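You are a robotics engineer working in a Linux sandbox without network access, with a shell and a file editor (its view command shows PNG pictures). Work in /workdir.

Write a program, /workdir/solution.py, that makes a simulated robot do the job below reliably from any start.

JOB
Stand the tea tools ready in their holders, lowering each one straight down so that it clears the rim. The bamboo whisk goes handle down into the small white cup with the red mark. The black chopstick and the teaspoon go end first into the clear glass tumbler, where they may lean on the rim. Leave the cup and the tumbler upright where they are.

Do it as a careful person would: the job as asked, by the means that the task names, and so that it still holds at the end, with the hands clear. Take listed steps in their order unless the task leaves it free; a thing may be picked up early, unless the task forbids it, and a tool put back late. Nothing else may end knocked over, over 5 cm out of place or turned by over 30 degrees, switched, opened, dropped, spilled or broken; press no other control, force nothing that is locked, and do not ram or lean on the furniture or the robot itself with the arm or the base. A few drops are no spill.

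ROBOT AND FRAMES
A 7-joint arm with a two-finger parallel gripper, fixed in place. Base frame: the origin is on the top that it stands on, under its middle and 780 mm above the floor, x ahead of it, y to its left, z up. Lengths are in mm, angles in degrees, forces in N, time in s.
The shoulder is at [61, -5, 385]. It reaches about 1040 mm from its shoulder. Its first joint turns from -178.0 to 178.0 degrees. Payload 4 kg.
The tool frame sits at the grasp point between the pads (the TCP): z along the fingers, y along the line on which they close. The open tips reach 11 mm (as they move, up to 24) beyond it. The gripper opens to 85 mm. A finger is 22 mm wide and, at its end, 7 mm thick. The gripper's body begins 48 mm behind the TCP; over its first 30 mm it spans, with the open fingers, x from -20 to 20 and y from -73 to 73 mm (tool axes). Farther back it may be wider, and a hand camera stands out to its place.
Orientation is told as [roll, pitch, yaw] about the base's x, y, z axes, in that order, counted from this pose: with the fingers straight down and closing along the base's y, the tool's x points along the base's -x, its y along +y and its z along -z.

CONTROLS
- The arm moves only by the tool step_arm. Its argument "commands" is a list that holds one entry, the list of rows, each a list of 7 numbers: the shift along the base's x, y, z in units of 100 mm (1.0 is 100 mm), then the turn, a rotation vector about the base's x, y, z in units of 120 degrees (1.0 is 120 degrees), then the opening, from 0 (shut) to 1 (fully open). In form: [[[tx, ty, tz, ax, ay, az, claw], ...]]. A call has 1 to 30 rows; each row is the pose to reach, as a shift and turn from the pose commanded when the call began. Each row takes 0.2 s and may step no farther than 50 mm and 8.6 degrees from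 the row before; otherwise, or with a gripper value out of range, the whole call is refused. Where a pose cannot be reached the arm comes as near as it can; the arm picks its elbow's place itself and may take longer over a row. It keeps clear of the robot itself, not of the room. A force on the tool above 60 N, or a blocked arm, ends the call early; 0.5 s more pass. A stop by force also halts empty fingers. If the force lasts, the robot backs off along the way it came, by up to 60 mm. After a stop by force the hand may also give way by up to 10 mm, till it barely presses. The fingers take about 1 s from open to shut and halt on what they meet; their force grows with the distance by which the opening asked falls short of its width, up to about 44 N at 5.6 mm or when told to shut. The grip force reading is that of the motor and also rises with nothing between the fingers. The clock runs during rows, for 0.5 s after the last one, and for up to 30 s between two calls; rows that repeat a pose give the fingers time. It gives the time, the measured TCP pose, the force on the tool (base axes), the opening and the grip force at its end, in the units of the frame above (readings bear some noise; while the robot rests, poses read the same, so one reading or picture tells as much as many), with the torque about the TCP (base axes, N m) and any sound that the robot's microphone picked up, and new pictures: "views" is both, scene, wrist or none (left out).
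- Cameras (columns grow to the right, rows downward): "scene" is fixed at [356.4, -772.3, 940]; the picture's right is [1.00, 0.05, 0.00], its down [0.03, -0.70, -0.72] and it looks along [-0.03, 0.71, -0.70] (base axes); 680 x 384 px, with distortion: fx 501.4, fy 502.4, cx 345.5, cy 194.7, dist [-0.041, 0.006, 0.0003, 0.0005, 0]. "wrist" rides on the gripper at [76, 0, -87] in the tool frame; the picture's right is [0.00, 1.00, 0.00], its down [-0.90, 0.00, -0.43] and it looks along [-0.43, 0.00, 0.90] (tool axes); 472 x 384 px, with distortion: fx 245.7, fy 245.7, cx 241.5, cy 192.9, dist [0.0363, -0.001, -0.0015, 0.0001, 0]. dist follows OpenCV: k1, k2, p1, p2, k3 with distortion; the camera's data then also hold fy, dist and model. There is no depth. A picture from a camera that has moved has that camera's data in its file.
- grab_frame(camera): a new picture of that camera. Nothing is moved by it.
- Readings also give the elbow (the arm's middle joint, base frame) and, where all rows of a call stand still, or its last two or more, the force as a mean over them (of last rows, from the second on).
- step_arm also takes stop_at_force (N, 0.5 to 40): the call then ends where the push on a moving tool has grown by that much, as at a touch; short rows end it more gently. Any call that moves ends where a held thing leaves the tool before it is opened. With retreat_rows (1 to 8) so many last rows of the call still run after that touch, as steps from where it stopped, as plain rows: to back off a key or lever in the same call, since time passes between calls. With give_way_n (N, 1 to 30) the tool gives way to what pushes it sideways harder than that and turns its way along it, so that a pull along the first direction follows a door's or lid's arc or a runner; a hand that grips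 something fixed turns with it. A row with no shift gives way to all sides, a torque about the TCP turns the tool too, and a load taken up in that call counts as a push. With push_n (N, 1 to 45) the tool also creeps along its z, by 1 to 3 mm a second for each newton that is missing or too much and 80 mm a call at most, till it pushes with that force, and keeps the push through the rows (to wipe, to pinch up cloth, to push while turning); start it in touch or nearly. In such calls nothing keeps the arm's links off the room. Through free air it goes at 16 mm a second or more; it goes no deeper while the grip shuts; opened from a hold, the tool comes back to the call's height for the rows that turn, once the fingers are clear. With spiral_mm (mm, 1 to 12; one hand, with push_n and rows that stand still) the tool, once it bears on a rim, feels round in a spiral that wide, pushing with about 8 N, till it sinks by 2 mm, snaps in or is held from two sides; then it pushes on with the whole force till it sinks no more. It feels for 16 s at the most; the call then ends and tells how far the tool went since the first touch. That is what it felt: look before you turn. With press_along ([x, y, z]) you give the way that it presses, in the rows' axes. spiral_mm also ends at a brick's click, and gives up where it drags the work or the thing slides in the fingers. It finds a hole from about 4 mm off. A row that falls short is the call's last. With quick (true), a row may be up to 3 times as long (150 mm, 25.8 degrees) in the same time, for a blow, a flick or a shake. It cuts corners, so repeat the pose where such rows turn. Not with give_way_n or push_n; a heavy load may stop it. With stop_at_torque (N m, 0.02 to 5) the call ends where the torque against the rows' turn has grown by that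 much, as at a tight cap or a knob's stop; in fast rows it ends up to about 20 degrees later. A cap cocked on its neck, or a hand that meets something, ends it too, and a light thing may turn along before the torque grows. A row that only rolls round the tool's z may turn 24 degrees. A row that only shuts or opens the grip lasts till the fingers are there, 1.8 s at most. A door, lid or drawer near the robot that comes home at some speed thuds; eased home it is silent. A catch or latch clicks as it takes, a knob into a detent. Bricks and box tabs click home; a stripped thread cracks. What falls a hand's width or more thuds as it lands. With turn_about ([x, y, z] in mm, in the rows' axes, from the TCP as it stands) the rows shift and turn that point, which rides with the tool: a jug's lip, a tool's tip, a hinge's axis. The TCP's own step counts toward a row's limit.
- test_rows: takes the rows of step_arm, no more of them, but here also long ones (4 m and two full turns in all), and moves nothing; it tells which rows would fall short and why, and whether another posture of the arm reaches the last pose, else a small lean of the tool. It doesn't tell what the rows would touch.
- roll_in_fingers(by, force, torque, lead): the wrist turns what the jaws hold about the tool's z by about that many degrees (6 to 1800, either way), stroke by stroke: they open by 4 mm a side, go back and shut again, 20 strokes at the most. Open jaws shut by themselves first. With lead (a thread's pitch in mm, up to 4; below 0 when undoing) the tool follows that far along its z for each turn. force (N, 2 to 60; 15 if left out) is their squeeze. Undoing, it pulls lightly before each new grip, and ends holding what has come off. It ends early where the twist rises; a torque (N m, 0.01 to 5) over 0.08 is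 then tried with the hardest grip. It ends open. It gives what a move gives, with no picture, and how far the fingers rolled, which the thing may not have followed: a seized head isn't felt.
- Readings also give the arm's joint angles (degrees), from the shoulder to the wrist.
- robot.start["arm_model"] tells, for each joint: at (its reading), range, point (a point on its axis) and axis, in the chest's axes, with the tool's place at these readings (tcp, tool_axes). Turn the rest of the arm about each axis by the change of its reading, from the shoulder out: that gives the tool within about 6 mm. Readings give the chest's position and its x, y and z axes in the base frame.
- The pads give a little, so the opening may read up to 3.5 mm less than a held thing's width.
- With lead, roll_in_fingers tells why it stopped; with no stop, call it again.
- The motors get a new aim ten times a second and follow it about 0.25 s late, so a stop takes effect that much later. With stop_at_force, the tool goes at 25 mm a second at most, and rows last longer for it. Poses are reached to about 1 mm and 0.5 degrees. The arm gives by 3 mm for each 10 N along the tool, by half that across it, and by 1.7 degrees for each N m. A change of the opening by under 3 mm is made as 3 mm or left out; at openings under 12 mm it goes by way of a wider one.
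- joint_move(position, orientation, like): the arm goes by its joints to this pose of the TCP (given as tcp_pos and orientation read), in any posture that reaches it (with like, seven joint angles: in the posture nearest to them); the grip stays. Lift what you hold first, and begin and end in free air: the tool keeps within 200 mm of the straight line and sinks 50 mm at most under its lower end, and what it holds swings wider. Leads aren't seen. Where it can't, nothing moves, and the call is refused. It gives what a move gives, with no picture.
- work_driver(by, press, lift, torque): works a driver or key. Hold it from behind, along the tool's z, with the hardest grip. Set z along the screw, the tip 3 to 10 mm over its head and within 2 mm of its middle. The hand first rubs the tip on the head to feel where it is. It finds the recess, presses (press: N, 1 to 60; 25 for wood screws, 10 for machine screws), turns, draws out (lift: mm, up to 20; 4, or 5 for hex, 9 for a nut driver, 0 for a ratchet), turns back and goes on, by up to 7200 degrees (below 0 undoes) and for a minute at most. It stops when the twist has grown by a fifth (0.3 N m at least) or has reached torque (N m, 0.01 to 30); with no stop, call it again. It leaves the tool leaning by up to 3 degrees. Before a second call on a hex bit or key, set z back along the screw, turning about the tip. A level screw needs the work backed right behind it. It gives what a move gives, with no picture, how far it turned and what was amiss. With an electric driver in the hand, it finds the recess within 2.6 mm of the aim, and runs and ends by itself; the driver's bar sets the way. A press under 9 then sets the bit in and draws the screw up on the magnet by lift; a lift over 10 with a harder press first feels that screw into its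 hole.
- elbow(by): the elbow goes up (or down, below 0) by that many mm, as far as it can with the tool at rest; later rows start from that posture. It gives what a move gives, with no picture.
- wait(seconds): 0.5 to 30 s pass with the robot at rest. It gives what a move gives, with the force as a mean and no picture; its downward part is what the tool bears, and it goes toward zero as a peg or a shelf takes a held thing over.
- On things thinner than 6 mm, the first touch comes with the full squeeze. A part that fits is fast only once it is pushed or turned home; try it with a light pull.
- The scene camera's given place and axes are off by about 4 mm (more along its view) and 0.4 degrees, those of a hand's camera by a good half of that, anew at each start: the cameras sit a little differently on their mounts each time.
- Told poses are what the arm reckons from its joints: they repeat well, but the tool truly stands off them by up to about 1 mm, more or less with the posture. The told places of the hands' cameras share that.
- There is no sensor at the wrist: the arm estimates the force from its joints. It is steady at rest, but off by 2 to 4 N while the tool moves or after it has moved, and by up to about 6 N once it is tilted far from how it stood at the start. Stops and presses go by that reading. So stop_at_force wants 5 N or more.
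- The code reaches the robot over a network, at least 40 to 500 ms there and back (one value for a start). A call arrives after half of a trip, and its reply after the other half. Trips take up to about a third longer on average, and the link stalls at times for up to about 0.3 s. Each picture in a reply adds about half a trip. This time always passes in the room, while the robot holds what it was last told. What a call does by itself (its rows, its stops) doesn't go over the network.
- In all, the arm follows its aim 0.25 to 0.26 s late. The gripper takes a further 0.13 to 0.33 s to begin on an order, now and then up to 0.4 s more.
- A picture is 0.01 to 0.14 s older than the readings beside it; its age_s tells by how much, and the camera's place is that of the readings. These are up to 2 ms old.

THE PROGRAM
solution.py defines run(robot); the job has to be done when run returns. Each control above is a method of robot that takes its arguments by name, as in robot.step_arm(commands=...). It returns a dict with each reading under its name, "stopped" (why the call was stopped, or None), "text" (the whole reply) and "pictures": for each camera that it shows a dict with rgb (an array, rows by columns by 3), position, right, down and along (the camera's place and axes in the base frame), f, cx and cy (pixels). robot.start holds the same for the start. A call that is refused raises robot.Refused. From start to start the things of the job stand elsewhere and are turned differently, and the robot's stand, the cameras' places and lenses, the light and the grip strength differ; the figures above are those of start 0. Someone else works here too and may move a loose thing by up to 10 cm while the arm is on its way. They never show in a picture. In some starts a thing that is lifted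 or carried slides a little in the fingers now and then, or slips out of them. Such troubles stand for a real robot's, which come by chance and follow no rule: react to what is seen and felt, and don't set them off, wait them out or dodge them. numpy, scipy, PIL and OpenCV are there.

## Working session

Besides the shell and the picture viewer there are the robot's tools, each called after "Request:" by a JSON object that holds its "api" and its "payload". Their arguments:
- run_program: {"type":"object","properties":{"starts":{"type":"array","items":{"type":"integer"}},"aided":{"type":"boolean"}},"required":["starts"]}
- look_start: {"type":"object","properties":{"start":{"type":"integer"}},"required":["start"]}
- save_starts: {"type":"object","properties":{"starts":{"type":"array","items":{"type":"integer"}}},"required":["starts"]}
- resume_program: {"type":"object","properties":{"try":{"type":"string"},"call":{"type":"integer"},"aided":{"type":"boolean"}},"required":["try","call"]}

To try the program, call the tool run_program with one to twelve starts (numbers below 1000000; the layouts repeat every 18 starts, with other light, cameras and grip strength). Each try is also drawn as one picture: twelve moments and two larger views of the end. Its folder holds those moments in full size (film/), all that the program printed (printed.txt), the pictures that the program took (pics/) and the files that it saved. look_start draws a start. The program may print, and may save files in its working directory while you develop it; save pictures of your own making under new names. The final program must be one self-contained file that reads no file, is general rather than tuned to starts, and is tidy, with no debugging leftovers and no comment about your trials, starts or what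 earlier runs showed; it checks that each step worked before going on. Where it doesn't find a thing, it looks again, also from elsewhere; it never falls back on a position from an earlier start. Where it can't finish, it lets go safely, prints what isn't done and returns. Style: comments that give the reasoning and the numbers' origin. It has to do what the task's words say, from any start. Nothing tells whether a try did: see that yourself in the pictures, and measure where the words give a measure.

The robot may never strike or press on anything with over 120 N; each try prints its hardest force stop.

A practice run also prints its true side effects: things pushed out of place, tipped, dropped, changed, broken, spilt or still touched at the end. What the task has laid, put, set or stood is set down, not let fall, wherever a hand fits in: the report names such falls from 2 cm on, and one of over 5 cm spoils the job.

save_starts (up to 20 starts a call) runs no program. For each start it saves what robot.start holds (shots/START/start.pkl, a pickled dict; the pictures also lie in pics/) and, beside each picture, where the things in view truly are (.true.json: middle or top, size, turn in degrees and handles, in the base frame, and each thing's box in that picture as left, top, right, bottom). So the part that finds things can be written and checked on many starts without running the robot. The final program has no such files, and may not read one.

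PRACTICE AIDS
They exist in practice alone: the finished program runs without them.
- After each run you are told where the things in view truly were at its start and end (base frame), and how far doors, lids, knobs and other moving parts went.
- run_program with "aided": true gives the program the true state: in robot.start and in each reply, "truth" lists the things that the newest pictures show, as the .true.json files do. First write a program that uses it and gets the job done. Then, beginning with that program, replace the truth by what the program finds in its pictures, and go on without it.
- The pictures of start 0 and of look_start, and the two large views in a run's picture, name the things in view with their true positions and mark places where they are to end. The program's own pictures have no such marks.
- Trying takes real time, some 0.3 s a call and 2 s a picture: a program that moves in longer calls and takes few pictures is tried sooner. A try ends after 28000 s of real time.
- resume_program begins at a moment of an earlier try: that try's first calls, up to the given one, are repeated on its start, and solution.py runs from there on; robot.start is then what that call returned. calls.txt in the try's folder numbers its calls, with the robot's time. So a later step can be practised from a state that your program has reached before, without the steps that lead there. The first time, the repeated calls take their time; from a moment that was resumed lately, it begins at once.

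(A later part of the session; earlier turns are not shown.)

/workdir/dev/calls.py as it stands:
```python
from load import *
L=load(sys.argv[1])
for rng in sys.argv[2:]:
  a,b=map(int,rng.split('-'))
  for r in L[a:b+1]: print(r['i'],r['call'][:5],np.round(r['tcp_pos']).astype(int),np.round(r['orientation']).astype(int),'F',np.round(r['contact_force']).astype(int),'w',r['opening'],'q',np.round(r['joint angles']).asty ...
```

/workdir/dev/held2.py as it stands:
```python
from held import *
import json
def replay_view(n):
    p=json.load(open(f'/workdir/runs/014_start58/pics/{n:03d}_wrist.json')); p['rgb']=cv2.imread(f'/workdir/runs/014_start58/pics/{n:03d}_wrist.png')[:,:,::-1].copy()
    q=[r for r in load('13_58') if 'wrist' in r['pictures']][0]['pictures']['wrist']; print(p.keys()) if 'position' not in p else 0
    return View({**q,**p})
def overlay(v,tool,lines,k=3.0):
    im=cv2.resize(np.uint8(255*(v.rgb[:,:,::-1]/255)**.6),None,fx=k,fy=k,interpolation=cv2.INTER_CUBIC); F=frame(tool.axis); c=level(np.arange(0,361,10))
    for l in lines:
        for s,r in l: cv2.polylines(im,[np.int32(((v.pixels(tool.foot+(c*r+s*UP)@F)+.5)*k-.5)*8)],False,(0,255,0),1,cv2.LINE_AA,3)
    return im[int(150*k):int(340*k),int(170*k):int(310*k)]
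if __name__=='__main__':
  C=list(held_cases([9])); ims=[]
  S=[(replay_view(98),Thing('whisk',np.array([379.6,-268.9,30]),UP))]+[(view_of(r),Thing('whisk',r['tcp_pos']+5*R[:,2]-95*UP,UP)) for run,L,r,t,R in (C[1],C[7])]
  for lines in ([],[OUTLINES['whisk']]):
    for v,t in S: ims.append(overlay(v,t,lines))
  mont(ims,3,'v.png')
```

```bash
cd /workdir && cat src/e_see.py
```

```text
# ---------------------------------------------------------------- pictures

DARK, FOREIGN, BAMBOO, HATCHED = range(4)  # the order of a view's cues


def blur(image, sigma):
    return cv2.GaussianBlur(np.float32(image), (0, 0), sigma)


def ramp(value, low, high):
    return np.clip((value - low) / (high - low), 0, 1)


class View:
    """A picture, which tells what it shows at any point in space."""

    def __init__(self, picture):
        self.picture = picture
        self.eye = np.array(picture["position"], float)
        self.axes = np.array([picture[key] for key in ("right", "down", "along")], float).T
        self.rgb = np.float32(picture["rgb"])
        self.open = np.ones(self.rgb.shape[:2], np.float32)

    def without(self, bodies):
        """The same view with these convex bodies blanked out; each is given by points on it."""
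        view = copy.copy(self)
        view.open = self.open.copy()
        for body in bodies:
            cv2.fillConvexPoly(view.open, cv2.convexHull(np.int32(self.pixels(body).round())), 0)
        return view

    def remount(self, error):
        """Allow for a camera that sits off its told place by this shift and turn, in its own axes."""
        self.eye = self.eye + self.axes @ error[:3]
        self.axes = self.axes @ Rotation.from_rotvec(error[3:], degrees=True).as_matrix()

    def pixels(self, points):
        x, y, z = np.moveaxis(np.float32(points - self.eye) @ np.float32(self.axes), -1, 0)
        x, y = (np.clip(side / np.maximum(z, 1), -1.5, 1.5) for side in (x, y))
        k1, k2, p1, p2, k3 = map(float, self.picture["dist"])
        r2 = x * x + y * y
        scale = 1 + r2 * (k1 + r2 * (k2 + r2 * k3)) + 2 * (p1 * y + p2 * x)
        return np.stack([(x * scale + p2 * r2) * self.picture["f"] + self.picture["cx"],
                         (y * scale + p1 * r2) * self.picture["fy"] + self.picture["cy"]], -1, dtype=np.float32)

    def sample(self, image, points):
        """The image at the points, and how well they are seen: not blanked out, and not too far."""
        pixels = self.pixels(points)
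        seen = cv2.remap(self.open, pixels, None, cv2.INTER_LINEAR)
        pixel_size = norm(points - self.eye) / self.picture["f"]
        values = cv2.remap(image, pixels, None, cv2.INTER_LINEAR, borderMode=cv2.BORDER_REPLICATE)
        return values, seen * ramp(pixel_size, 2.9, 1.5)

    @cached_property
    def tints(self):
        """Green against red and blue against green, which shadows leave alone.

        They are about (0, 0) on the counter's wood, (0.2, 0.1) on bamboo and (0.45, 0.5) on grey or white.
        """
        red, green, blue = np.moveaxis(np.log(blur(self.rgb, 0.8) + 6), -1, 0)
        wood = (red - blue > 0.8) & (red - green > 0.3) & (self.rgb[..., 0] > 90)
        return [tint - (np.median(tint[wood]) if wood.mean() > 0.02 else usual)
                for tint, usual in ((green - red, -0.46), (blue - green, -0.68))]

    @property
    def hue(self):
        return self.tints[0]

    @cached_property
    def edges(self):
        """The way across edges as (cos, sin) of twice its angle, which leaves out its sign; faint ones are short."""
        down, right = np.gradient(blur(np.log(self.rgb + 25), 0.6), axis=(0, 1))
        edges = ((right + 1j * down) ** 2).sum(-1)
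        return blur(np.dstack([edges.real, edges.imag]), 1) / (blur(abs(edges), 1.5) + 0.02 ** 2)[..., None]

    @cached_property
    def cues(self):
        """Maps from 0 to 1 of what is: narrow and dark, narrow and not wood, bamboo, finely hatched."""
        size = int(42 * self.picture["f"] / max(self.eye[2], 100)) | 1  # wider than the spoon's bowl
        window = np.ones((size, size), np.uint8)
        light = self.rgb[..., :2].mean(-1)
        dark = cv2.morphologyEx(np.log(blur(self.rgb[..., 0], 0.7) + 10), cv2.MORPH_BLACKHAT, window)
        foreign = self.hue - cv2.morphologyEx(blur(self.hue, 2), cv2.MORPH_OPEN, window)
        grain = blur(abs(light - cv2.medianBlur(light, 5)), 0.8)
        noise = np.median(grain)
        return np.float32(np.dstack([
            ramp(dark, 0.1, 0.9), ramp(foreign, 0.08, 0.35),
            ramp(self.hue, 0, 0.2) * ramp(self.hue, 0.55, 0.4) * ramp(self.tints[1], 0.38, 0.27),
            blur(ramp(grain, 1.6 * noise, 3 * noise + 0.02 * light + 0.3), 1)]))


def counter_grid(centre, span, step):
    """Points on the counter, up to span from the centre in x (rows) and y (columns)."""
    x, y = np.mgrid[-span:span + 1:step, -span:span + 1:step]
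    return np.dstack([x + centre[0], y + centre[1], 0 * x])


def spacing(grid):
    return grid[1, 0, 0] - grid[0, 0, 0]


def averaged(samples):
    """The mean of (values, weights) over views. It is pulled toward 0 where they see little."""
    total, weight = 0, 0.25
    for values, seen in samples:
        total, weight = total + values * seen, weight + seen
    return total / weight


def mount_error(views, grid):
    """The shift and turn of the hand camera at which the views agree best on marks in the wood."""
    def flattened(view):
        light, seen = view.sample(np.log(view.rgb[..., 1] + 10), grid)
        wood = blur((abs(view.sample(view.hue, grid)[0]) < 0.15) & (seen > 0.15), 5) > 0.8
        return view, np.uint8(128 + 127 * np.tanh(8 * (blur(light, 0.8) - blur(light, 4)))), wood

    def effect(view, points):
        """How the points seem to move on the counter with each of the error's six numbers."""
        sight = (points - view.eye)[:, None]
        moves = np.concatenate([view.axes.T + 0 * sight, np.cross(np.radians(view.axes.T), sight)], 1)
        return (moves - sight * moves[..., 2:] / sight[..., 2:])[..., :2]

    effects, misses = [np.zeros((6, 2))], [np.zeros(2)]
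    for (one, flat, wood), (other, other_flat, other_wood) in itertools.combinations(map(flattened, views), 2):
        marks = cv2.goodFeaturesToTrack(flat, 40, 0.01, 8, mask=np.uint8(wood & other_wood), blockSize=7)
        if marks is not None:
            found, good, _ = cv2.calcOpticalFlowPyrLK(flat, other_flat, marks, None, winSize=(17, 17), maxLevel=1)
            columns, rows = marks[good > 0].astype(int).T
            effects.extend(effect(one, grid[rows, columns]) - effect(other, grid[rows, columns]))
            misses.extend((found - marks)[good > 0][:, ::-1] * spacing(grid))
    effects, misses, error = np.array(effects), np.array(misses), np.zeros(6)
    prior = np.diag(10 / np.repeat([2.5, 0.25], 3) ** 2)  # the error's told size, with the weight of 10 marks
    for tolerance in np.geomspace(8, 0.8, 15):  # glints and shadows wander, and drop out as this narrows
        trust = 1 / (1 + (norm(error @ effects - misses) / tolerance) ** 2) ** 2
        error = np.linalg.solve(np.einsum("n,nik,njk", trust, effects, effects) + prior,
                                np.einsum("n,nik,nk", trust, effects, misses))
    return error


# ---------------------------------------------------------------- finding round things

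def rim_scores(views, name, grid):
    """For each grid point, the share of a rim about it that the views show as an edge.

    The views are laid on the plane at the rim's height, where they agree on the rim alone. An
    edge's direction is kept as a complex number of twice its angle, so that its sign is left out.
    """
    (height, radius), step = OUTLINES[name][-1], spacing(grid)
    field, weight = 0, 0
    for view in views:
        rgb, seen = view.sample(blur(view.rgb, 0.4 * step), grid + height * UP)
        dx, dy = np.gradient(blur(np.log(rgb + 25), 0.6), axis=(0, 1))
        edges = ((dx + 1j * dy) ** 2).sum(-1)
        field = field + seen * edges / (blur(abs(edges), 1.5) + (0.03 * step) ** 2)
        weight = weight + seen
    offsets = counter_grid((0, 0), step * int(1.2 * radius / step), step) @ [1, 1j, 0]
    ring = np.exp(-((abs(offsets) - radius + 1) / (1 + radius / 40)) ** 2)
    turned = ring * np.exp(2j * np.angle(offsets))
    pairs = (field.real, turned.real), (field.imag, turned.imag), (weight, ring)
    real, imaginary, weight = (cv2.filter2D(np.float32(image), -1, kernel / ring.sum(), borderType=cv2.BORDER_CONSTANT)
                               for image, kernel in pairs)
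    return (real + imaginary) / (weight + 0.4)


def rim_fits(views, name, grid, others):
    """(score, thing) for the places that look most like its rim, best first, and clear of the others."""
    scores, radius = rim_scores(views, name, grid), OUTLINES[name][-1][1]
    smooth = blur(scores, 2 / spacing(grid))  # a rim has two edges, which gives the score a flat top
    for other in others:
        smooth[other.beside(grid) < 0.6 * radius] = 0
    while True:
        best = np.unravel_index(smooth.argmax(), smooth.shape)
        yield scores[best], Thing(name, grid[best], UP)
        smooth[norm(grid - grid[best]) < 1.8 * radius] = 0


# ---------------------------------------------------------------- finding the tools

# How much each of a view's cues tells of a tool.
LOOKS = {"whisk": (0.3, 0, 0.3, 0.4), "chopstick": (0.75, 0.25, 0, 0), "teaspoon": (0.45, 0.35, 0, 0.2)}


def signs(views, name, points):
    """How much the views show of the tool's cues at the points."""
    return averaged(view.sample(view.cues @ np.float32(LOOKS[name]), points) for view in views)


def stick_scores(views, name, feet, directions, margin):
    """How well a stick stands out from what is on both sides of it, and ends where it should."""
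    model = Thing(name, 0 * UP, UP)
    along = np.arange(-26, model.length + 30, 4)
    radius, within = model.radius(along), (along > 0) & (along < model.length)
    inner = np.clip(radius - margin, 0, 7)  # the edge of a spoon's bowl may mirror the wood
    centres = feet[:, None] + along[:, None] * directions[:, None]
    samples = []
    for view in views:
        side, image = unit(np.cross(directions[:, None], centres - view.eye)), view.cues @ np.float32(LOOKS[name])
        (left, right, far_left, far_right), seen = zip(*(
            view.sample(image, centres + side * sign * out[:, None])
            for out in (inner, radius + margin) for sign in (1, -1)))
        samples.append((np.minimum(left - far_left, right - far_right), np.min(seen, 0)))
    # Thick parts count more, which tells a chopstick's ends apart.
    weight = np.minimum(radius, 6) * np.minimum(sum(seen for _, seen in samples) + 0.15, 1)
    parts = np.transpose([along < 46, along > 46] if name == "teaspoon" else [np.isfinite(along)])
    scores = (averaged(samples) * weight * np.where(within, 1, -1)) @ parts / ((weight * within) @ parts)
    return (scores.mean(1) + scores.min(1)) / 2  # a spoon needs both its bowl and its handle


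@cache
def whisk_skin():
    """Rings of points on the whisk (z along its axis from the foot), their normals, and the way that lines run there.

    Lines run round the whisk at its foot, and along it everywhere else.
    """
    model = Thing("whisk", 0 * UP, UP)
    rings = np.r_[np.linspace(0, BAND, 6, endpoint=False), np.linspace(BAND, model.length, 8)]
    along, outward = np.repeat(rings, 16)[:, None], level(np.arange(16 * len(rings)) * 360 / 15.5)
    lengthwise = unit(4 * UP + outward * (model.radius(along + 2) - model.radius(along - 2)))
    around = np.cross(UP, outward)
    return outward * model.radius(along) + along * UP, np.cross(around, lengthwise), np.where(along, lengthwise, around)


class WhiskMatch:
    """Measures of how well a view shows the whisk at each of many places. Each comes with its weight."""

    def __init__(self, view, feet, directions, margin):
        along, frames = whisk_skin()[0][:, 2], frame(directions)
        points, normals, self.lines = (vectors @ frames for vectors in whisk_skin())
        self.view, self.feet, self.directions = view, feet[:, None], directions[:, None]
        self.points = self.feet + points
        self.handle, self.crown, self.tines = along < BAND, along > BAND, (along > BAND) & (along < along.max())
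        sight = unit(view.eye - self.points)
        facing = dot(sight, normals)
        self.band = (along == BAND) * ramp(facing, -0.6, 0)
        # The outline is where the skin is seen edge on, and where just one of an end face and the side is seen.
        end = np.sign(dot(sight, self.directions)) * ((along == along.max()) * 1.0 - (along == 0))
        self.outline = np.where(end, ramp(facing * end, 0.1, -0.1), np.exp(-(facing / 0.25) ** 2))
        inside, seen = view.sample(view.cues, self.points - margin * normals)
        outside, seen_too = view.sample(view.cues, self.points + margin * normals)
        self.steps, self.seen = inside - outside, seen * seen_too

    def mean(self, values, where):
        weights = where * self.seen
        return dot(values, weights) / (weights.sum(1) + 1e-6), weights.sum(1) / (where.sum(-1) + 0.5)

    def crown_contrast(self):
        return self.mean(self.steps[..., BAMBOO] + self.steps[..., HATCHED], self.crown * self.outline)

    def handle_contrast(self):
        return self.mean(self.steps[..., BAMBOO], self.handle * self.outline)

    def blackness(self):
        return self.mean(self.view.sample(self.view.cues, self.points + 3 * self.directions)[0][..., DARK], self.band)

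    def core(self):
        """Bamboo all along the axis: the handle, and the tuft within the crown. A soft camera shows that too."""
        cues, seen = self.view.sample(self.view.cues, self.feet + np.r_[3:45:9, 72:100:7][:, None] * self.directions)
        return np.mean(cues[..., BAMBOO] * (1 - cues[..., DARK] / 2), 1), seen.mean(1)

    def alignment(self, where):
        """From -1 where the picture's edges cross the whisk's lines to 1 where they run with them."""
        run = (self.view.pixels(self.points + self.lines) - self.view.pixels(self.points)) @ [1, 1j]
        edges = self.view.sample(self.view.edges, self.points)[0] @ [1, 1j]
        return self.mean(-(edges * np.exp(-2j * np.angle(run))).real, where)


def whisk_scores(views, feet, directions, margin):
    """How well a bamboo handle and a crown of tines show, in outline and within, with a black band between.

    A soft camera shows no single tines, so their direction only tips the scales.
    """
    matches = (WhiskMatch(view, feet, directions, margin) for view in views)
    measures = ([match.crown_contrast(), match.handle_contrast(), match.core(), match.blackness(),
                 match.alignment(match.tines)] for match in matches)
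    crown, handle, core, band, tines = averaged(np.swapaxes(measure, 0, 1) for measure in measures)
    return 1.5 * (crown + handle) * core * band * np.exp(1.5 * tines)


def fit_scores(views, name, feet, directions, margin=2.5):
    """From 0 to 1 for each place of a tool; the views are probed this far on both sides of its outline."""
    if name == "whisk":
        return whisk_scores(views, feet, directions, margin)
    return stick_scores(views, name, feet, directions, margin)


def best_place(name, places, judge, count):
    """(score, tool) by a random search that narrows down; places makes (feet, directions) of rows of six numbers."""
    random, best = np.random.default_rng(0), np.zeros((1, 6))
    for size in 4.5 * 0.73 ** np.arange(9):
        tries = np.vstack([best, np.resize(best, (count, 6)) + random.normal(0, size, (count, 6))])
        feet, directions = places(tries)
        scores = judge(feet, directions)
        best = tries[np.argsort(-scores)[:count // 20]]
    return scores.max(), Thing(name, feet[scores.argmax()], directions[scores.argmax()])


def refined(views, tool, free=False, leash=np.inf):
    """(score, tool) at the best fit nearby; the score fades to nothing over the length of the leash.

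    The tool's lower end stays at its height; if it is free, the other need not.
    """
    def places(tries):
        directions = Rotation.from_rotvec(tries[:, 3:] * (1 if free else UP) * 2 / tool.length).apply(tool.axis)
        shifts = tries[:, :3] + tries[:, 2:3] * tool.axis * tool.length / 60  # a long thing is least sure along itself
        shifts[:, 2] = (abs(directions[:, 2]) - abs(tool.axis[2])) * tool.length / 2
        return tool.middle + shifts - directions * tool.length / 2, directions

    def judge(feet, directions):
        strayed = np.maximum(norm(feet - tool.foot), norm(feet + tool.length * directions - tool.at(tool.length)))
        return fit_scores(views, tool.name, feet, directions) * np.maximum(1 - strayed / leash, 0)

    return best_place(tool.name, places, judge, 40)


def whisk_in_hand(view, whisk, hand):
    """The whisk as it sits between the pads now. It may have turned any way about its crown.

    From so near the single tines show, and the way that they run tells how it is turned.
    """
    def places(tries):
        directions = Rotation.from_rotvec(1.8 * tries[:, 3:], degrees=True).apply(whisk.axis)
        return whisk.at(CROWN) + tries[:, :3] * [0.8, 0.3, 0.8] @ axes(hand).T - CROWN * directions, directions

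    def judge(feet, directions):
        match = WhiskMatch(view, feet, directions, 2)
        measures = np.array([match.crown_contrast(), match.blackness(),
                             match.alignment(match.tines), match.alignment(match.handle * match.outline)])
        slide = norm(feet + CROWN * directions - whisk.at(CROWN))
        return (0.25, 0.3, 0.3, 0.15) @ measures[:, 0] - (slide / 60) ** 2

    return best_place("whisk", places, judge, 400)[1]


def resting_ways(name):
    """The ways for a tool to rest on the counter with its middle over the origin, in groups."""
    if name == "whisk":
        return [[Thing(name, 0 * UP, UP)], [Thing(name, 108 * UP, -UP)],
                [lying_whisk(0 * UP, heading) for heading in range(0, 360, 15)]]
    half = OUTLINES[name][-1][0] / 2
    lies = [(RESTING[name], 0)] + [(2, 0.12)] * (name == "teaspoon")  # on its face, a spoon sticks its handle up
    return [[Thing(name, height * UP - half * level(heading), unit(level(heading) + slope * UP))
             for heading in np.arange(0, 360, 250 / half)] for height, slope in lies]


def places_on_counter(views, name, grid, allowed):
    """Groups of (feet, directions) to try: each way to rest, about the points that show the tool's cues."""
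    for group in resting_ways(name):
        shown = signs(views, name, grid + group[0].middle) * allowed
        # A crest either way keeps a line's whole length, but only the middle of a blot.
        shown *= (shown == ndimage.maximum_filter(shown, (1, 5))) | (shown == ndimage.maximum_filter(shown, (5, 1)))
        spots = grid.reshape(-1, 3)[np.argsort(-shown, axis=None)[:500]]
        feet, directions = np.array([(tool.foot, tool.axis) for tool in group]).swapaxes(0, 1)
        yield (spots[:, None] + feet).reshape(-1, 3), np.tile(directions, (len(spots), 1))


def places_in_holder(name, holder):
    """(feet, directions) to try: from the holder's floor through its mouth, and for a stick either way up."""
    def rings(height, shares):
        reach = holder.radius(height) - WALL - OUTLINES[name][0][1]
        return np.vstack([holder.at(height) + share * reach * level(np.arange(0, 360, 300 / (share * reach + 0.5)))
                          for share in shares])

    mouths = rings(holder.length, (0, 0.4, 0.9) if name == "whisk" else (0.95,))  # a stick cannot stand free
    feet = rings(FLOORS[holder.name], (0, 0.4, 0.7, 1))
    feet, mouths = np.array(list(itertools.product(feet, mouths))).swapaxes(0, 1)
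    directions = unit(mouths - feet)
    if name == "whisk":
        return feet, directions
    return np.vstack([feet, feet + OUTLINES[name][-1][0] * directions]), np.vstack([directions, -directions])


def best_fits(views, name, feet, directions, vessels, free):
    """(score, tool) for the best few of these places that lie apart and in no vessel, each fitted closely."""
    cores = feet[:, None] + OUTLINES[name][-1][0] * np.linspace(0.05, 0.95, 12)[:, None] * directions[:, None]
    batches = np.array_split(cores, len(cores) // 20000 + 1)  # OpenCV's limit on rows
    promise = np.concatenate([signs(views, name, batch).mean(1) for batch in batches])
    for vessel in vessels:
        promise[(norm((cores - vessel.foot)[..., :2]) < vessel.radius(cores[..., 2]) - 4).any(1)] = -1
    keep = np.argsort(-promise)[:np.clip(np.sum(promise >= 0), 1, 1000)]
    feet, directions = feet[keep], directions[keep]
    scores = fit_scores(views, name, feet, directions, margin=4)
    for _ in range(4):
        best = scores.argmax()
        yield refined(views, Thing(name, feet[best], directions[best]), free)
        scores[(norm(feet - feet[best]) < 30) & (directions @ directions[best] > 0.95)] = -np.inf
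```

```bash
cd /workdir && cat src/g_look.py src/h_job.py
```

```text
# ---------------------------------------------------------------- looking around

CAMERA = np.array([76.0, 0.0, -87.0])  # the hand camera's place in the hand's axes
# How many there are of each vessel, the largest first, as a small rim is easily seen within a large thing.
VESSELS = {"mixing bowl": 1, "cup stack": 1, "tea bowl": 2, "tumbler": 1, "dish": 2, "cup": 1}
# Scores that a chance fit hardly ever reaches, and scores that a true one hardly ever stays under.
SURE = {"cup": 0.55, "tumbler": 0.55, "whisk": 0.24, "chopstick": 0.28, "teaspoon": 0.2}
FAINT = {"cup": 0.35, "tumbler": 0.35, "whisk": 0.11, "chopstick": 0.15, "teaspoon": 0.11}


class Scene:
    """What is where, as far as the hand camera has shown."""

    def __init__(self, arm):
        self.arm = arm
        self.mount = np.zeros(6)
        self.grid = counter_grid((480, 0), 640, 2)  # all that the arm reaches ahead of it
        self.inland = np.zeros(self.grid.shape[:2])  # distance from the counter's edge
        self.sweep, self.obstacles, self.known = [], [], {}

    def things(self):
        return [*self.obstacles, *self.known.values()]

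    def vessels(self, but=None):
        return [thing for thing in self.things() if thing.name in VESSELS and thing.name != but]

    def on_counter(self, points, margin=25):
        cells = np.moveaxis((points - self.grid[0, 0])[..., :2], -1, 0) / spacing(self.grid)
        return ndimage.map_coordinates(self.inland, cells, order=0) > margin

    def off_work(self, points):
        """How far the points are from the line between the two holders."""
        one, other = (self.known[name].foot[:2] for name in FLOORS)
        offset, line = points[..., :2] - one, other - one
        return norm(offset - ramp(offset @ line, 0, line @ line)[..., None] * line)

    def free_spots(self, things, near):
        """Four spots near this point, and apart from each other, with room to lay the whisk down."""
        spots = counter_grid(near, 260, 20).reshape(-1, 3)
        room = np.min([thing.distance(spots + height * UP) for thing in things for height in (10, 50, 90)], 0)
        merits = room * self.on_counter(spots, 80) - norm(spots - near) / 10
        for _ in range(4):
            best = spots[merits.argmax()]
            yield best
            merits[norm(spots - best) < 50] = -np.inf

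    def view(self):
        tcp, tool = self.arm.measured
        fingers = hand_balls(round(self.arm.reading["opening"]))
        fingers = fingers[fingers[:, 2] > -80]
        view = View(self.arm.robot.grab_frame(camera="wrist")["pictures"]["wrist"])
        view.remount(self.mount)
        circle = level(np.arange(0, 360, 30)) @ view.axes.T
        return view.without(tcp + tool @ ball[:3] + (ball[3] + 3) * circle for ball in fingers)

    def view_from(self, poses):
        """A list with the view from the first of these poses that the arm gets to, if any."""
        for pose in poses:
            with suppress(Setback):
                self.arm.raise_elbow()
                self.arm.travel(pose)
                return [self.view()]
        return []

    def survey(self):
        """Sweep the counter, true up the camera, and note where all things most likely are.

        The way back is higher, to take in tall and far things, and the hand is turned about on it,
        which turns the camera's error about as well and so lays it open.
        """
        arm, self.sweep = self.arm, []
        side = 1 if arm.joints[6] > 0 else -1
        for sense, radius, height, count in ((side, 440, 330, 7), (-side, 520, 420, 6)):
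            for azimuth in sense * np.linspace(62, -62, count):
                place = (arm.kinematics.shoulder + radius * level(azimuth))[:2]
                self.sweep += self.view_from([np.r_[place, height, azimuth + 90 * sense, 0, 0]])
        if not self.sweep:
            raise Setback("the arm does not get to look around")
        error = mount_error(self.sweep, self.grid)
        self.mount += error
        for view in self.sweep:
            view.remount(error)

        self.obstacles = []
        for name, count in VESSELS.items():
            for score, thing in itertools.islice(rim_fits(self.sweep, name, self.grid, self.vessels()), count):
                if name in FLOORS:
                    self.known.setdefault(name, thing)
                elif score > 0.3:
                    self.obstacles.append(thing)
        self.map_counter()
        for name in HOLDERS:
            if name not in self.known:
                self.known[name] = self.fits(self.sweep, name, self.grid)[0][1]

    def map_counter(self):
        """The counter is what has the hue of wood and is well lit; wood below it is at most 0.4 as bright."""
        light = averaged(view.sample(view.rgb[..., 0] * (view.hue < 0.2), self.grid) for view in self.sweep)
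        counter = light > 0.4 * np.percentile(light, 95)
        for thing in self.vessels():
            counter |= thing.beside(self.grid) < 0
        counter = ndimage.binary_fill_holes(ndimage.binary_closing(counter, iterations=8))
        inside, outside = map(ndimage.distance_transform_edt, (counter, ~counter))
        self.inland = (inside - outside) * spacing(self.grid)

    def decoys(self, name):
        """The bodies to blank out when looking for a tool, as they hide it or could pass for a part of it."""
        yield from (thing.hull(1) for thing in self.obstacles)
        if name == "whisk":
            yield from self.known["cup"].rim(5)  # as large as the crown
        if name == "teaspoon":
            yield self.known["chopstick"].hull(1)  # as thin and dark as the handle

    def fits(self, views, name, grid):
        """(score, thing) for the places over this grid where the views may show it, best first."""
        if name in VESSELS:
            return list(itertools.islice(rim_fits(views, name, grid, self.vessels(but=name)), 4))
        allowed = np.all([self.on_counter(grid, -OUTLINES[name][-1][1]), self.off_work(grid) < 300,
                          *[thing.beside(grid) > -10 for thing in self.vessels()]], 0)
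        fits, holder = [], self.known[HOLDERS[name]]
        views = [view.without(self.decoys(name)) for view in views]
        # Within the glass the spoon mirrors the wood all round it, and cannot be made out.
        if name != "teaspoon" and holder.beside(grid[50:-50, 50:-50]).min() < 0:
            fits += best_fits(views, name, *places_in_holder(name, holder), [], free=True)
        for places in places_on_counter(views, name, grid, allowed):
            fits += best_fits(views, name, *places, self.vessels(), free=False)
        return sorted(fits, key=lambda fit: -fit[0])

    def viewpoints(self, target, eyes):
        """Poses to look at the target from, best first: in the open, and away from earlier eyes."""
        arm = self.arm
        around, out, turn, tilt = np.array(list(itertools.product(
            range(0, 360, 30), (110, 190), range(-80, 81, 40), (0, 25)))).T
        eye = target * [1, 1, 0] + out[:, None] * level(around) + 360 * UP
        poses = np.c_[eye, arm.outward(eye) + turn, tilt, 0 * tilt]
        poses = shifted(poses, -axes(poses) @ CAMERA)
        # The picture's middle, above the fingers, lies from 0 to 32 degrees back and 22 aside.
        ahead, aside, depth = np.einsum("nij,ni->jn", axes(poses), target - eye)
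        framed = (ahead < 0.02 * depth) & (ahead > -0.62 * depth) & (abs(aside) < 0.4 * depth)
        # Walls are not mapped, so the hand stays where the sweep goes or over the work itself.
        parts = carried(np.array([0 * UP, CAMERA, -WRIST * UP]), poses)
        framed &= np.all((norm(parts[..., :2]) < 580) | (self.off_work(parts) < 130), 1)
        poses, eye, out = poses[framed], eye[framed], out[framed]
        if not framed.any():
            return poses
        sights, blockers = np.linspace(target, eye, 30), [thing for thing in self.vessels() if thing.beside(target) > 0]
        clear = np.min([np.full(len(eye), FAR)] + [thing.distance(sights).min(0) for thing in blockers], 0)
        apart = np.min([np.full(len(eye), 180)] + [norm(eye - earlier) for earlier in eyes], 0)
        costs = (penalty(clear, 0, 45) + penalty(apart, 0, 180) + out / 40 + abs(poses - arm.pose)[:, 3:].sum(1) / 100
                 + penalty(arm.crossings(poses)[2], LEAST_ROOM, GOOD_ROOM))
        return poses[np.argsort(costs)[:np.isfinite(costs).sum()]]

    def look_for(self, guess):
        """(score, thing) for the best fit within 200 of the guess, in close views from three sides."""
        for _ in range(2):  # a thing that shows off to one side gets a look of its own
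            target, views = np.minimum(guess.middle, [np.inf, np.inf, 70]), []
            for _ in range(3):
                views += self.view_from(self.viewpoints(target, [view.eye for view in views])[:6])
            score, guess = self.fits(views, guess.name, counter_grid(target, 200, 2))[0] if views else (0, guess)
            LOG("look", guess.name, score, guess)
            if score < FAINT[guess.name] or norm((guess.middle - target)[:2]) < 70:
                break
        return score, guess

    def guesses(self, name):
        """Where to look for a thing: where it should be, and then wherever a new sweep suggests."""
        yield self.known[name]
        self.survey()
        for _, thing in self.fits(self.sweep, name, self.grid)[:4]:
            yield thing

    def locate(self, name):
        """Find the thing as it is now. A faint fit will do where it was expected, or if a search finds no better."""
        expected, finds = self.known[name], []
        for guess in self.guesses(name):
            score, found = self.look_for(guess)
            finds += [(score, found)] * int(score >= FAINT[name])
            agrees = norm(found.middle - expected.middle) < 10 and found.axis @ expected.axis > 0.98
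            if score >= (FAINT if agrees else SURE)[name]:
                break
            # A spoon that left the hand in the glass is still there if it lies nowhere near.
            if name == "teaspoon" and guess.stands_in(self.known["tumbler"]):
                return guess
        if not finds:
            raise Setback(f"the {name} is nowhere to be seen")
        self.known[name] = max(finds, key=lambda find: find[0])[1]
        return self.known[name]


# ---------------------------------------------------------------- the job

ATTEMPTS = 8  # moves for one tool; an upturned whisk alone may need three


def touch_down(arm, hand):
    """Lower the hand straight down to about this pose, and tell whether it touched within 10 of it."""
    if not arm.move(raised(hand, 10), speed=25, feel=7):
        # A stop takes effect 0.25 s late, so at this speed it presses about 3 N harder than asked.
        if not arm.move(raised(hand, -9), speed=5, feel=5):
            return False
    if arm.pose[2] > hand[2] + 15:
        raise Setback("something is in the way down")
    LOG("touch", arm.pose[2] - hand[2])
    arm.move(raised(arm.pose, 0.5), speed=10)
    return True


def put_back(arm):
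    """Set what is held down where it came from. It may have slid and hang low, so the way back is higher."""
    first, *passed = arm.trail
    back = way(*passed[::-1], first)
    with suppress(Setback):
        arm.move(*raised(back, np.minimum(back[:, 2].max() + 10 - back[:, 2], 40)), speed=100)
    with suppress(Setback):
        touch_down(arm, raised(arm.pose, first[2] - arm.pose[2]))


class Transfer:
    """One move of a tool: into its holder or, if it lies badly for that, to where it can be gripped anew."""

    def __init__(self, planner, plan):
        self.arm, self.scene, self.name = planner.arm, planner.scene, planner.tool.name
        self.planner, self.plan = planner, plan

    @property
    def grasp(self):
        return self.plan.grasp

    def carry_out(self):
        LOG("plan", self.plan)
        try:
            self.take()
            try:
                self.bring()
                self.lower()
            except Exception:  # whatever went wrong, the tool is not let go in mid-air
                if self.arm.holding:
                    put_back(self.arm)
                raise
            finally:
                self.scene.known[self.name] = self.grasp.held(self.arm.pose)
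        finally:
            self.let_go()

    def take(self):
        """Come down on the tool and grip it. On the way, see that it is still there, and true up the aim."""
        arm, grasp = self.arm, self.grasp
        hand = planned = grasp.hand(self.plan.route[0])
        tool = self.planner.tool
        spot = norm(grasp.thing.at(grasp.along) - tool.foot)
        arm.travel(planned)
        arm.grip(grasp.spread)
        for height in (100, 45):
            arm.move(raised(hand, height), speed=120)
            score, seen = refined([self.scene.view()], tool, leash=150)
            shift = seen.at(spot) - tool.at(spot)
            slide = 0 if self.name == "whisk" else shift @ seen.axis  # one view is vague along a stick
            shift -= slide * seen.axis
            LOG("close", height, score, shift, slide, seen.axis @ tool.axis)
            if score < 0.7 * FAINT[self.name] or norm(shift) > 5.5 or abs(slide) > 20 or seen.axis @ tool.axis < 0.99:
                raise Setback("it is no longer where it was")
            hand = shifted(planned, shift * [1, 1, 0])
        if self.name == "whisk":
            if arm.move(hand, speed=25, feel=7):
                raise Setback("something is in the way down")
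            arm.grip(grasp.width - 5)  # 10 to 15 N on the springy crown
        else:
            touch_down(arm, hand)
            arm.grip(0)
        LOG("grip", grasp.width)
        if not arm.holding or arm.reading["opening"] > grasp.width + 6:
            raise Setback("the fingers did not get a good hold of it")

    def bring(self):
        """Carry the tool to over its place. The cup is narrow, so there a whisk that has slid is set right."""
        arm = self.arm
        arm.move(self.grasp.hand(self.plan.route[1]), speed=60)
        for _ in range(4):
            arm.move(*self.grasp.hand(self.plan.route[1:]), speed=120)
            LOG("above")
            if not arm.holding:
                raise Setback("it slipped out")
            if not self.grasp.by_crown:
                return
            meant = self.grasp.held(arm.pose)
            seen = whisk_in_hand(self.scene.view(), meant, arm.pose)
            LOG("held", meant, 0.0, seen, seen.foot - meant.foot)
            if norm((seen.foot - meant.foot)[:2]) < 6 and norm(seen.axis[:2]) < 0.09:  # half the cup's play; 5 degrees
                return
            self.plan = self.planner.onward(self.grasp.as_seen(seen, arm.pose))
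        raise Setback("it does not stay upright in the fingers")

    def lower(self):
        """Lower the tool straight down till it stands; in the tumbler, lean it over to the rim."""
        arm, plan, hand = self.arm, self.plan, self.grasp.hand
        if arm.move(*hand(way(*self.planner.descent(plan.down)[1:])), speed=25, feel=6):
            raise Setback("it does not clear the rim")
        # In the cup, the lightly held whisk may give way unfelt, and can do no worse than lean there.
        if not touch_down(arm, hand(plan.down)) and self.scene.known["cup"].beside(plan.down[:3]) > 0:
            raise Setback("there is nothing to set it on")
        if self.name != "whisk":
            height = arm.pose[2] - hand(plan.down)[2] + 1.5
            arm.move(*hand(subdivide(raised(way(plan.down, plan.down, plan.final), height), 10, 4)), speed=60)
        LOG("placed")

    def let_go(self):
        """Open the fingers, no wider than there is room for, and get the hand clear."""
        arm = self.arm
        arm.grip(self.grasp.spread)
        LOG("open")
        if self.grasp.held(arm.pose).stands_in(self.planner.holder):
            with suppress(Setback):
                arm.move(*self.grasp.leaving(arm.pose)[1:], speed=100)
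        arm.move(overhead(arm.pose), speed=100)
        arm.grip(OPEN)  # wide open, the fingers hide least of the picture


def stand(arm, scene, name):
    """Work on one tool till a look shows it in its holder. Either may have been moved, so both are found anew."""
    tried = Counter()
    while True:
        holder, tool = scene.locate(HOLDERS[name]), scene.locate(name)
        if tool.stands_in(holder):
            return
        if tried.total() == ATTEMPTS:
            raise Setback(f"{ATTEMPTS} attempts did not get it there")
        arm.raise_elbow()
        planner = Planner(arm, scene, tool, holder, tried)
        plan = planner.plan()
        tried[plan.grasp.kind] += 1
        try:
            Transfer(planner, plan).carry_out()
        except Setback as setback:
            print(f"The {name} needs another attempt: {setback}.")


def run(robot):
    arm = Arm(robot)
    scene = Scene(arm)
    reports = {}
    # Work on a later tool may upset an earlier one, so a second round looks at each again.
    for name in [*HOLDERS] * 2:
        try:
            if not scene.known:
                scene.survey()
            stand(arm, scene, name)
            reports[name] = f"The {name} stands in the {HOLDERS[name]}."
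        except Exception as trouble:  # whatever went wrong with this tool, the others can still be done
            reports[name] = f"NOT DONE: the {name} is not known to stand in the {HOLDERS[name]}: {trouble}."
    print(*reports.values(), sep="\n")
```

```bash
cd /workdir && cat dev/notes.sh; for s in 122 129; do echo == $s; sh dev/notes.sh 19 $s 95 150; done; echo == 126; sh dev/notes.sh 19 126 40 115
```

```text
# notes.sh run start from to
awk -v a=${3:-0} -v b=${4:-9999} '$1>=a && $1<=b' /workdir/runs/$(printf %03d $1)_start$2/notes.txt | grep -v -E ' above| placed| open|survey' | sed 's/ t[0-9]* / /; s/  */ /g' | cut -c1-130
== 122
101 look chopstick 0.46 <chops 341,-27,3 t90 h-135>
101 plan cost 4.7 flip 0 along 136 hand [-135. 20. -0.] to [ 367. -177. 156. -135. -70. -0.] final [ 29. -21.]
106 close 100 0.45 [ 1.2 -1.2 0. ] -0.24 1.00
108 close 45 0.55 [ 1.1 -1.2 0. ] 0.30 1.00
110 touch -0.01 | w 22.5 F 0.9
112 grip 5.86 | w 0.0 F 0.3
112 SETBACK the fingers did not get a good hold of it
122 look tumbler 0.89 <tumbl 390,-154,46 t0 h-180>
128 look chopstick 0.44 <chops 363,22,3 t90 h-135>
129 plan cost 2.8 flip 0 along 136 hand [-135. 30. -0.] to [ 374. -182. 161. -120. -60. -0.] final [-0. 35.]
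133 close 100 0.38 [ 0.4 -0.4 0. ] 0.51 1.00
135 close 45 0.49 [ 0.8 -0.8 0. ] 0.13 1.00
137 touch -0.28 | w 22.0 F 0.3
139 grip 5.86 | w 5.5 F -0.2
145 touch 0.76 | w 5.5 F -1.3
== 129
100 look chopstick 0.52 <chops 370,24,3 t90 h-130>
100 plan cost 3.0 flip 0 along 136 hand [-130. 30. -0.] to [ 384. -160. 161. -120. -60. -0.] final [-0. 35.]
105 close 100 0.35 [-0.3 0.2 0. ] -0.25 1.00
107 close 45 0.44 [-0.3 0.2 0. ] 0.64 1.00
109 touch 4.12 | w 21.6 F 2.1
111 grip 5.86 | w 0.0 F 1.0
111 SETBACK the fingers did not get a good hold of it
123 look tumbler 0.95 <tumbl 400,-132,46 t0 h-180>
130 look chopstick 0.60 <chops 426,72,3 t90 h-130>
138 look chopstick 0.57 <chops 426,72,3 t90 h-130>
139 plan cost 2.4 flip 0 along 136 hand [-130. 20. -0.] to [ 392. -163. 156. -105. -70. -0.] final [12. 33.]
143 close 100 0.48 [0. 0. 0.] 0.00 1.00
145 close 45 0.53 [ 0.1 -0. 0. ] 0.71 1.00
147 touch -0.21 | w 21.6 F 0.6
149 grip 5.86 | w 5.8 F 0.9
== 126
41 look cup 1.04 <cup 486,166,22 t0 h-180>
47 look whisk 0.37 <whisk 512,42,54 t0 h-180>
47 plan cost 0.9 flip 0 along 95 hand [ 0. -10. -0.] to [487. 166. 105. -25. -10. -0.] final [0. 0.]
51 close 100 0.55 [ 0.1 -0.3 0. ] 0 1.00
53 close 45 1.06 [ 0.4 0.1 -0. ] 0 1.00
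55 grip 58.00 | w 57.7 F 1.6
58 held <whisk 486,166,123 t0 h-25> 0.00 <whisk 482,170,122 t7 h150> [-10.4 7.1 -0.6]
60 held <whisk 486,166,123 t0 h-134> 0.00 <whisk 490,164,124 t7 h-27> [ 9.6 -5.3 1. ]
62 held <whisk 486,166,123 t0 h-22> 0.00 <whisk 482,169,123 t7 h153> [-9.4 5.6 0.8]
64 held <whisk 486,166,123 t0 h173> 0.00 <whisk 490,164,124 t7 h-27> [ 9.3 -5.2 1. ]
64 SETBACK it does not stay upright in the fingers
70 touch -0.32 | w 57.7 F 0.7
83 look cup 1.10 <cup 486,166,22 t0 h-180>
92 look whisk 0.54 <whisk 511,43,54 t0 h-180>
93 plan cost 0.6 flip 0 along 95 hand [ 0. 0. -0.] to [486. 166. 105. -20. 0. -0.] final [0. 0.]
97 close 100 0.51 [ 0.2 -0.3 0. ] 0 1.00
99 close 45 0.62 [ 0.1 -0.4 -0. ] 0 1.00
101 grip 58.00 | w 57.7 F 1.7
104 held <whisk 486,166,123 t0 h180> 0.00 <whisk 487,166,122 t0 h116> [ 0.4 0.5 -0.6]
107 touch -0.10 | w 57.7 F -0.5
```

```bash
cd /workdir && cat dev/load.py | head -60; python3 dev/calls.py 19_126 54-66; ls runs/019_start126 runs/019_start126/pics | head -60; ls dev
```

```text
import pickle,glob,cv2,sys,os,numpy as np
def rundir(run):
    run=str(run)
    if '_' in run:
        a,b=run.split('_'); return f'/workdir/runs/{int(a):03d}_start{b}'
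    return glob.glob(f'/workdir/runs/{int(run):03d}_*')[0]
def load(run):
    d=rundir(run)
    L=pickle.load(open(d+'/log.pkl','rb'))
    for cam in('wrist','scene'):
        fs=sorted(glob.glob(f'{d}/pics/*_{cam}.png'),key=lambda f:int(os.path.basename(f).split('_')[0]))
        es=[r for r in L if cam in r['pictures']]
        assert len(fs)>=len(es),(d,len(fs),len(es))
        for r,f in zip(es,fs[len(fs)-len(es):]): r['pictures'][cam]['file']=f
    for i,r in enumerate(L): r['i']=i
    return L
def pic(r,cam=None):
    cam=cam or list(r['pictures'])[0]
    p=dict(r['pictures'][cam]); p['rgb']=cv2.imread(p['file'])[:,:,::-1].copy(); return p
if __name__=='__main__':
    from mont import mont
    ims=[]
    for a in sys.argv[3:]:
        run,idx=a.split(':'); L=load(run)
        for i in idx.split(','):
            for r in ([L[int(i)]] if i.isdigit() else [r for r in L if r['pictures'] and r['tag'].startswith(i.replace('_',' '))]):
                im=pic(r)['rgb'][:,:,::-1].copy(); cv2.putText(im,f"{run}:{r['i']} {r['tag']}",(3,12),0,.4,(0,255,0)); ims.append(im if im.shape[1]<500 else cv2.resize(im,None,fx=472/680,fy=472/680))
    mont(ims,int(sys.argv[1]),'/workdir/dev/v.png',float(sys.argv[2]))
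54 step_ [513  43  99] [   0  -10 -180] F [2 0 0] w 74.4 q [ -4  51 -14  93  13  48 -16] el [385 -25 650] 
55 step_ [514  43 100] [   0  -10 -180] F [2 0 2] w 57.7 q [ -4  51 -14  93  13  48 -16] el [385 -26 651] 
56 step_ [514  42 131] [   0  -10 -180] F [0 0 0] w 57.7 q [ -4  48 -14  92  12  52 -15] el [369 -27 669] 
57 step_ [487 165 169] [  0 -10 155] F [ 1 -1  2] w 57.7 q [  9  42 -12  94   2  51 -44] el [340  39 697] 
58 grab_ [487 165 169] [  0 -10 155] F [ 1 -1  2] w 57.7 q [  9  42 -12  94   2  51 -44] el [340  39 697] 
59 step_ [486 165 170] [  0  -3 155] F [1 0 0] w 57.7 q [ 14  39  -8 100   5  44 -50] el [316  61 713] 
60 grab_ [486 165 170] [  0  -3 155] F [1 0 0] w 57.7 q [ 14  39  -8 100   5  44 -50] el [316  61 713] 
61 step_ [487 165 170] [  1  -9 155] F [1 1 0] w 57.7 q [ 10  42 -11  94   2  52 -45] el [338  44 698] 
62 grab_ [487 165 170] [  1  -9 155] F [1 1 0] w 57.7 q [ 10  42 -11  94   2  52 -45] el [338  44 698] 
63 step_ [486 165 170] [  1  -2 155] F [0 1 0] w 57.7 q [ 14  39  -9 100   6  44 -51] el [316  60 713] 
64 grab_ [486 165 170] [  1  -2 155] F [0 1 0] w 57.7 q [ 14  39  -9 100   6  44 -51] el [316  60 713] 
65 step_ [487 165 180] [  0  -9 155] F [-1  1  0] w 57.7 q [ 10  41 -12  94   2  52 -45] el [332  40 703] 
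66 step_ [478 152 181] [  1  -4 155] F [2 1 1] w 57.7 q [ 12  37  -9 101   5  45 -48] el [308  49 721] 
runs/019_start126:
calls.txt
film
film.png
log.pkl
notes.txt
pics
printed.txt
solution.py

runs/019_start126/pics:
000_scene.json
000_scene.png
000_wrist.json
000_wrist.png
004_wrist.json
004_wrist.png
009_wrist.json
009_wrist.png
012_wrist.json
012_wrist.png
016_wrist.json
016_wrist.png
019_wrist.json
019_wrist.png
024_wrist.json
024_wrist.png
029_wrist.json
029_wrist.png
036_wrist.json
036_wrist.png
041_wrist.json
041_wrist.png
044_wrist.json
044_wrist.png
048_wrist.json
048_wrist.png
051_wrist.json
051_wrist.png
055_wrist.json
055_wrist.png
060_wrist.json
060_wrist.png
064_wrist.json
064_wrist.png
068_wrist.json
068_wrist.png
072_wrist.json
072_wrist.png
075_wrist.json
075_wrist.png
079_wrist.json
079_wrist.png
086_wrist.json
086_wrist.png
089_wrist.json
089_wrist.png
098_wrist.json
098_wrist.png
101_wrist.json
aided_run.py
base.py
build.sh
c2.py
c3.py
calls.py
close.py
cm.py
common.py
crops.py
dbg.py
dump.py
e_see_old.py
exp_hand.py
exp_spoon.py
hand.py
hand2.py
held.py
held2.py
held3.py
ik.py
inland.pkl
layouts.pkl
layouts.py
load.py
logtail.py
looks.py
m0.png
m1.png
m2.png
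maps.py
mont.py
notes.sh
o1.txt
o2.txt
plantest.py
plantest2.py
plantest3.py
pt.sh
pt3.sh
replay.py
ringtest.py
s0.png
show.py
spoon.py
stub.py
sub.py
sum.sh
survey_run.py
t1.py
t10.py
t104.py
t10b.py
t11.py
t110.py
t12.py
t121.py
t122.py
t123.py
t124.py
t13.py
t2.py
t3.py
t4.py
t5.py
t6.py
t7.py
t8.py
t9.py
tk.py
tooltest.py
v.png
v2.png
w0.png
w1.py
w10.py
w11.py
w12.py
w13.py
w2.py
w3.py
w4.py
w5.py
w6.py
w7.py
w8.py
w9.py
wa.pkl
wb.pkl
wc.pkl
wcal.pkl
wd.pkl
wdata.py
wf.pkl
wk.py
wk2.py
wk3.py
wk4.py
```

```bash
cd /workdir && python3 dev/load.py 2 2 19_126:58,60,62,104; cat dev/held3.py; cat dev/logtail.py
```

```text
from held2 import *
def edges(v,sig=.6,win=1.2,eps=.012):
    dy,dx=np.gradient(blur(np.log(v.rgb+25),sig),axis=(0,1)); e=((dx+1j*dy)**2).sum(-1)
    return blur(np.dstack([e.real,e.imag]),win)/(blur(abs(e),win)+3*eps**2)[...,None]
def strokes(lines,rings):
    A=[];B=[]
    for l,n,ds in lines:
        c=level(np.arange(n)*360/n)
        for p,q in zip(l,l[1:]):
            k=np.linspace(p,q,ds+1)
            for a,b in zip(k,k[1:]): A.append(c*a[1]+a[0]*UP); B.append(c*b[1]+b[0]*UP)
    for s,r,n in rings:
        t=np.arange(n)*360/n; A.append(level(t-10)*r+s*UP); B.append(level(t+10)*r+s*UP)
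    return np.vstack(A),np.vstack(B)
def score(v,S,feet,dirs):
    F=frame(dirs); a,b=(v.pixels(feet[:,None]+e@F) for e in S); run=(b-a)@np.complex64([1,1j])
    f=cv2.remap(v.E,(a+b)/2,None,cv2.INTER_LINEAR)@np.complex64([1,1j])
    return -((f*run.conj()**2).real/(abs(run)**2+1)).mean(1)
def fit(v,S,t,R,seed=0):
    rnd=np.random.default_rng(seed)
    for size in 4*.75**np.arange(10):
        sh,tu=rnd.normal(0,size,(2,100,3))*(np.arange(100)>0)[:,None]
        d=Rotation.from_rotvec(1.5*tu,degrees=True).apply(t.axis); feet=t.at(CROWN)+(sh*[1,.3,1])@R.T-CROWN*d
        s=score(v,S,feet,d); t=Thing('whisk',feet[s.argmax()],d[s.argmax()])
    return s.max(),t
def dataset(ns=(9,)):
    D=[(f"{run}:{r['i']}",view_of(r),Thing('whisk',r['tcp_pos']+5*R[:,2]-95*UP,UP),R,np.array(t['centre']),t['tilt']) for run,L,r,t,R in held_cases(ns) if 'lifted' not in r['tag']]
    for n,tcp,yaw,c,tilt in((98,[379.6,-268.9,129.8],-40,[382,-270,84],1),(99,[615.9,-362.1,188.9],-44,[624,-358,148],11),(100,[668.3,-315.2,169],-45,[676,-311,128],11)):
        v=replay_view(n); v.remount(load('13_58')[0]['events'][0]['mount']); D.append((f'58:{n}',v,Thing('whisk',np.array(tcp)-100*UP,UP),axes(np.r_[0,0,0,yaw,0,0.]),np.array(c),tilt))
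    for d in D: d[1].E=edges(d[1])
    return D
if __name__=='__main__':
  D=dataset()
  for name,S in dict(outer=strokes([(((60,14),(75,23),(92,29)),48,4)],[]),tuft=strokes([(((60,14),(75,23),(92,29)),48,4),(((62,10),(78,9),(96,2.5)),24,4)],[]),
     all=strokes([(((60,14),(75,23),(92,29),(105,26)),48,4),(((62,10),(78,9),(96,2.5)),24,4),(((0,10.5),(48,11)),24,6)],[(57,13,60),(96,2.5,12),(0,10.5,24)])).items():
    print(name)
    for key,v,t,R,c,tilt in D:
        out=[]
        for seed in(0,1):
            s,f=fit(v,S,t,R,seed); out.append(f"{s:.2f} err {(f.middle-c).round()} tilt {np.degrees(np.arccos(f.axis[2])):.0f}/{tilt} foot {(f.foot-t.foot).round()}")
        print('  ',key,*out)


import pickle, time
class Logger:
    def __init__(s,robot): s.robot=robot; s.start=robot.start; s.Refused=robot.Refused; s.log=[dict(robot.start,call='start',tag='start')]; s.tag='survey'; s.state=robot.start; s.events=[]
    def __getattr__(s,name):
        def f(**kw):
            r=getattr(s.robot,name)(**kw)
            if not isinstance(r,dict): return r
            if 'tcp_pos' in r: s.state=r
            if name=='test_rows': return r
            e={k:v for k,v in s.state.items() if k not in('pictures','truth')}; e.update(r); e.update(call=name,tag=s.tag,kw=kw)
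            e['pictures']={c:{k:v for k,v in p.items() if k!='rgb'} for c,p in r.get('pictures',{}).items()}
            s.log.append(e)
            return r
        return f
    def save(s):
        s.log[0]['pictures']={c:{k:v for k,v in p.items() if k!='rgb'} for c,p in s.start['pictures'].items()}
        s.log[0]['events']=s.events
        pickle.dump(s.log,open('log.pkl','wb'))
def _fmt(a):
    if isinstance(a,Thing): return f"<{a.name[:5]} {a.middle[0]:.0f},{a.middle[1]:.0f},{a.middle[2]:.0f} t{np.degrees(np.arccos(np.clip(a.axis[2],-1,1))):.0f} h{bearing(-a.axis):.0f}>"
    if isinstance(a,Plan): g=a.grasp; return f"cost {a.cost:.1f} flip {int(g.thing.flipped)} along {g.along} hand {np.round(g.hand(a.route[0])[3:])} to {np.round(g.hand(a.down))} final {np.round(a.final[4:])}"
    if isinstance(a,np.ndarray): return str(a.round(1))
    if isinstance(a,(float,np.floating)): return f"{a:.2f}"
    return str(a)
def _plain(t): return (t.name,t.foot,t.axis)
def LOG(*a):
    r=_robot.state
    print(len(_robot.log)-1,f"t{r['time']:.0f}",*map(_fmt,a),*([f"| w {r['opening']} F {r['contact_force'][2]}"] if a[0] in('touch','grip','above','placed','open') else []),file=_notes,flush=True)
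    if _scene: _robot.events.append(dict(i=len(_robot.log)-1,args=[_plain(x) if isinstance(x,Thing) else _fmt(x) if isinstance(x,Plan) else x for x in a],mount=_scene[0].mount.copy(),known={k:_plain(t) for k,t in _scene[0].known.items()},obstacles=[_plain(t) for t in _scene[0].obstacles]))
_scene=[]; _survey=Scene.survey; _sb=Setback.__init__
def survey(self):
    _scene[:]=[self]; _robot.tag='survey'; _survey(self); _robot.tag=''
    LOG('survey',len(self.sweep),self.mount,*self.known.values(),[t.name[:3] for t in self.obstacles])
Scene.survey=survey
def sb(self,why): _sb(self,why); LOG('SETBACK',why[:60])
Setback.__init__=sb
_run=run
def run(robot):
    global _robot,_notes
    _robot=Logger(robot); _notes=open('notes.txt','w')
    try: _run(_robot)
    finally: _robot.save()
```

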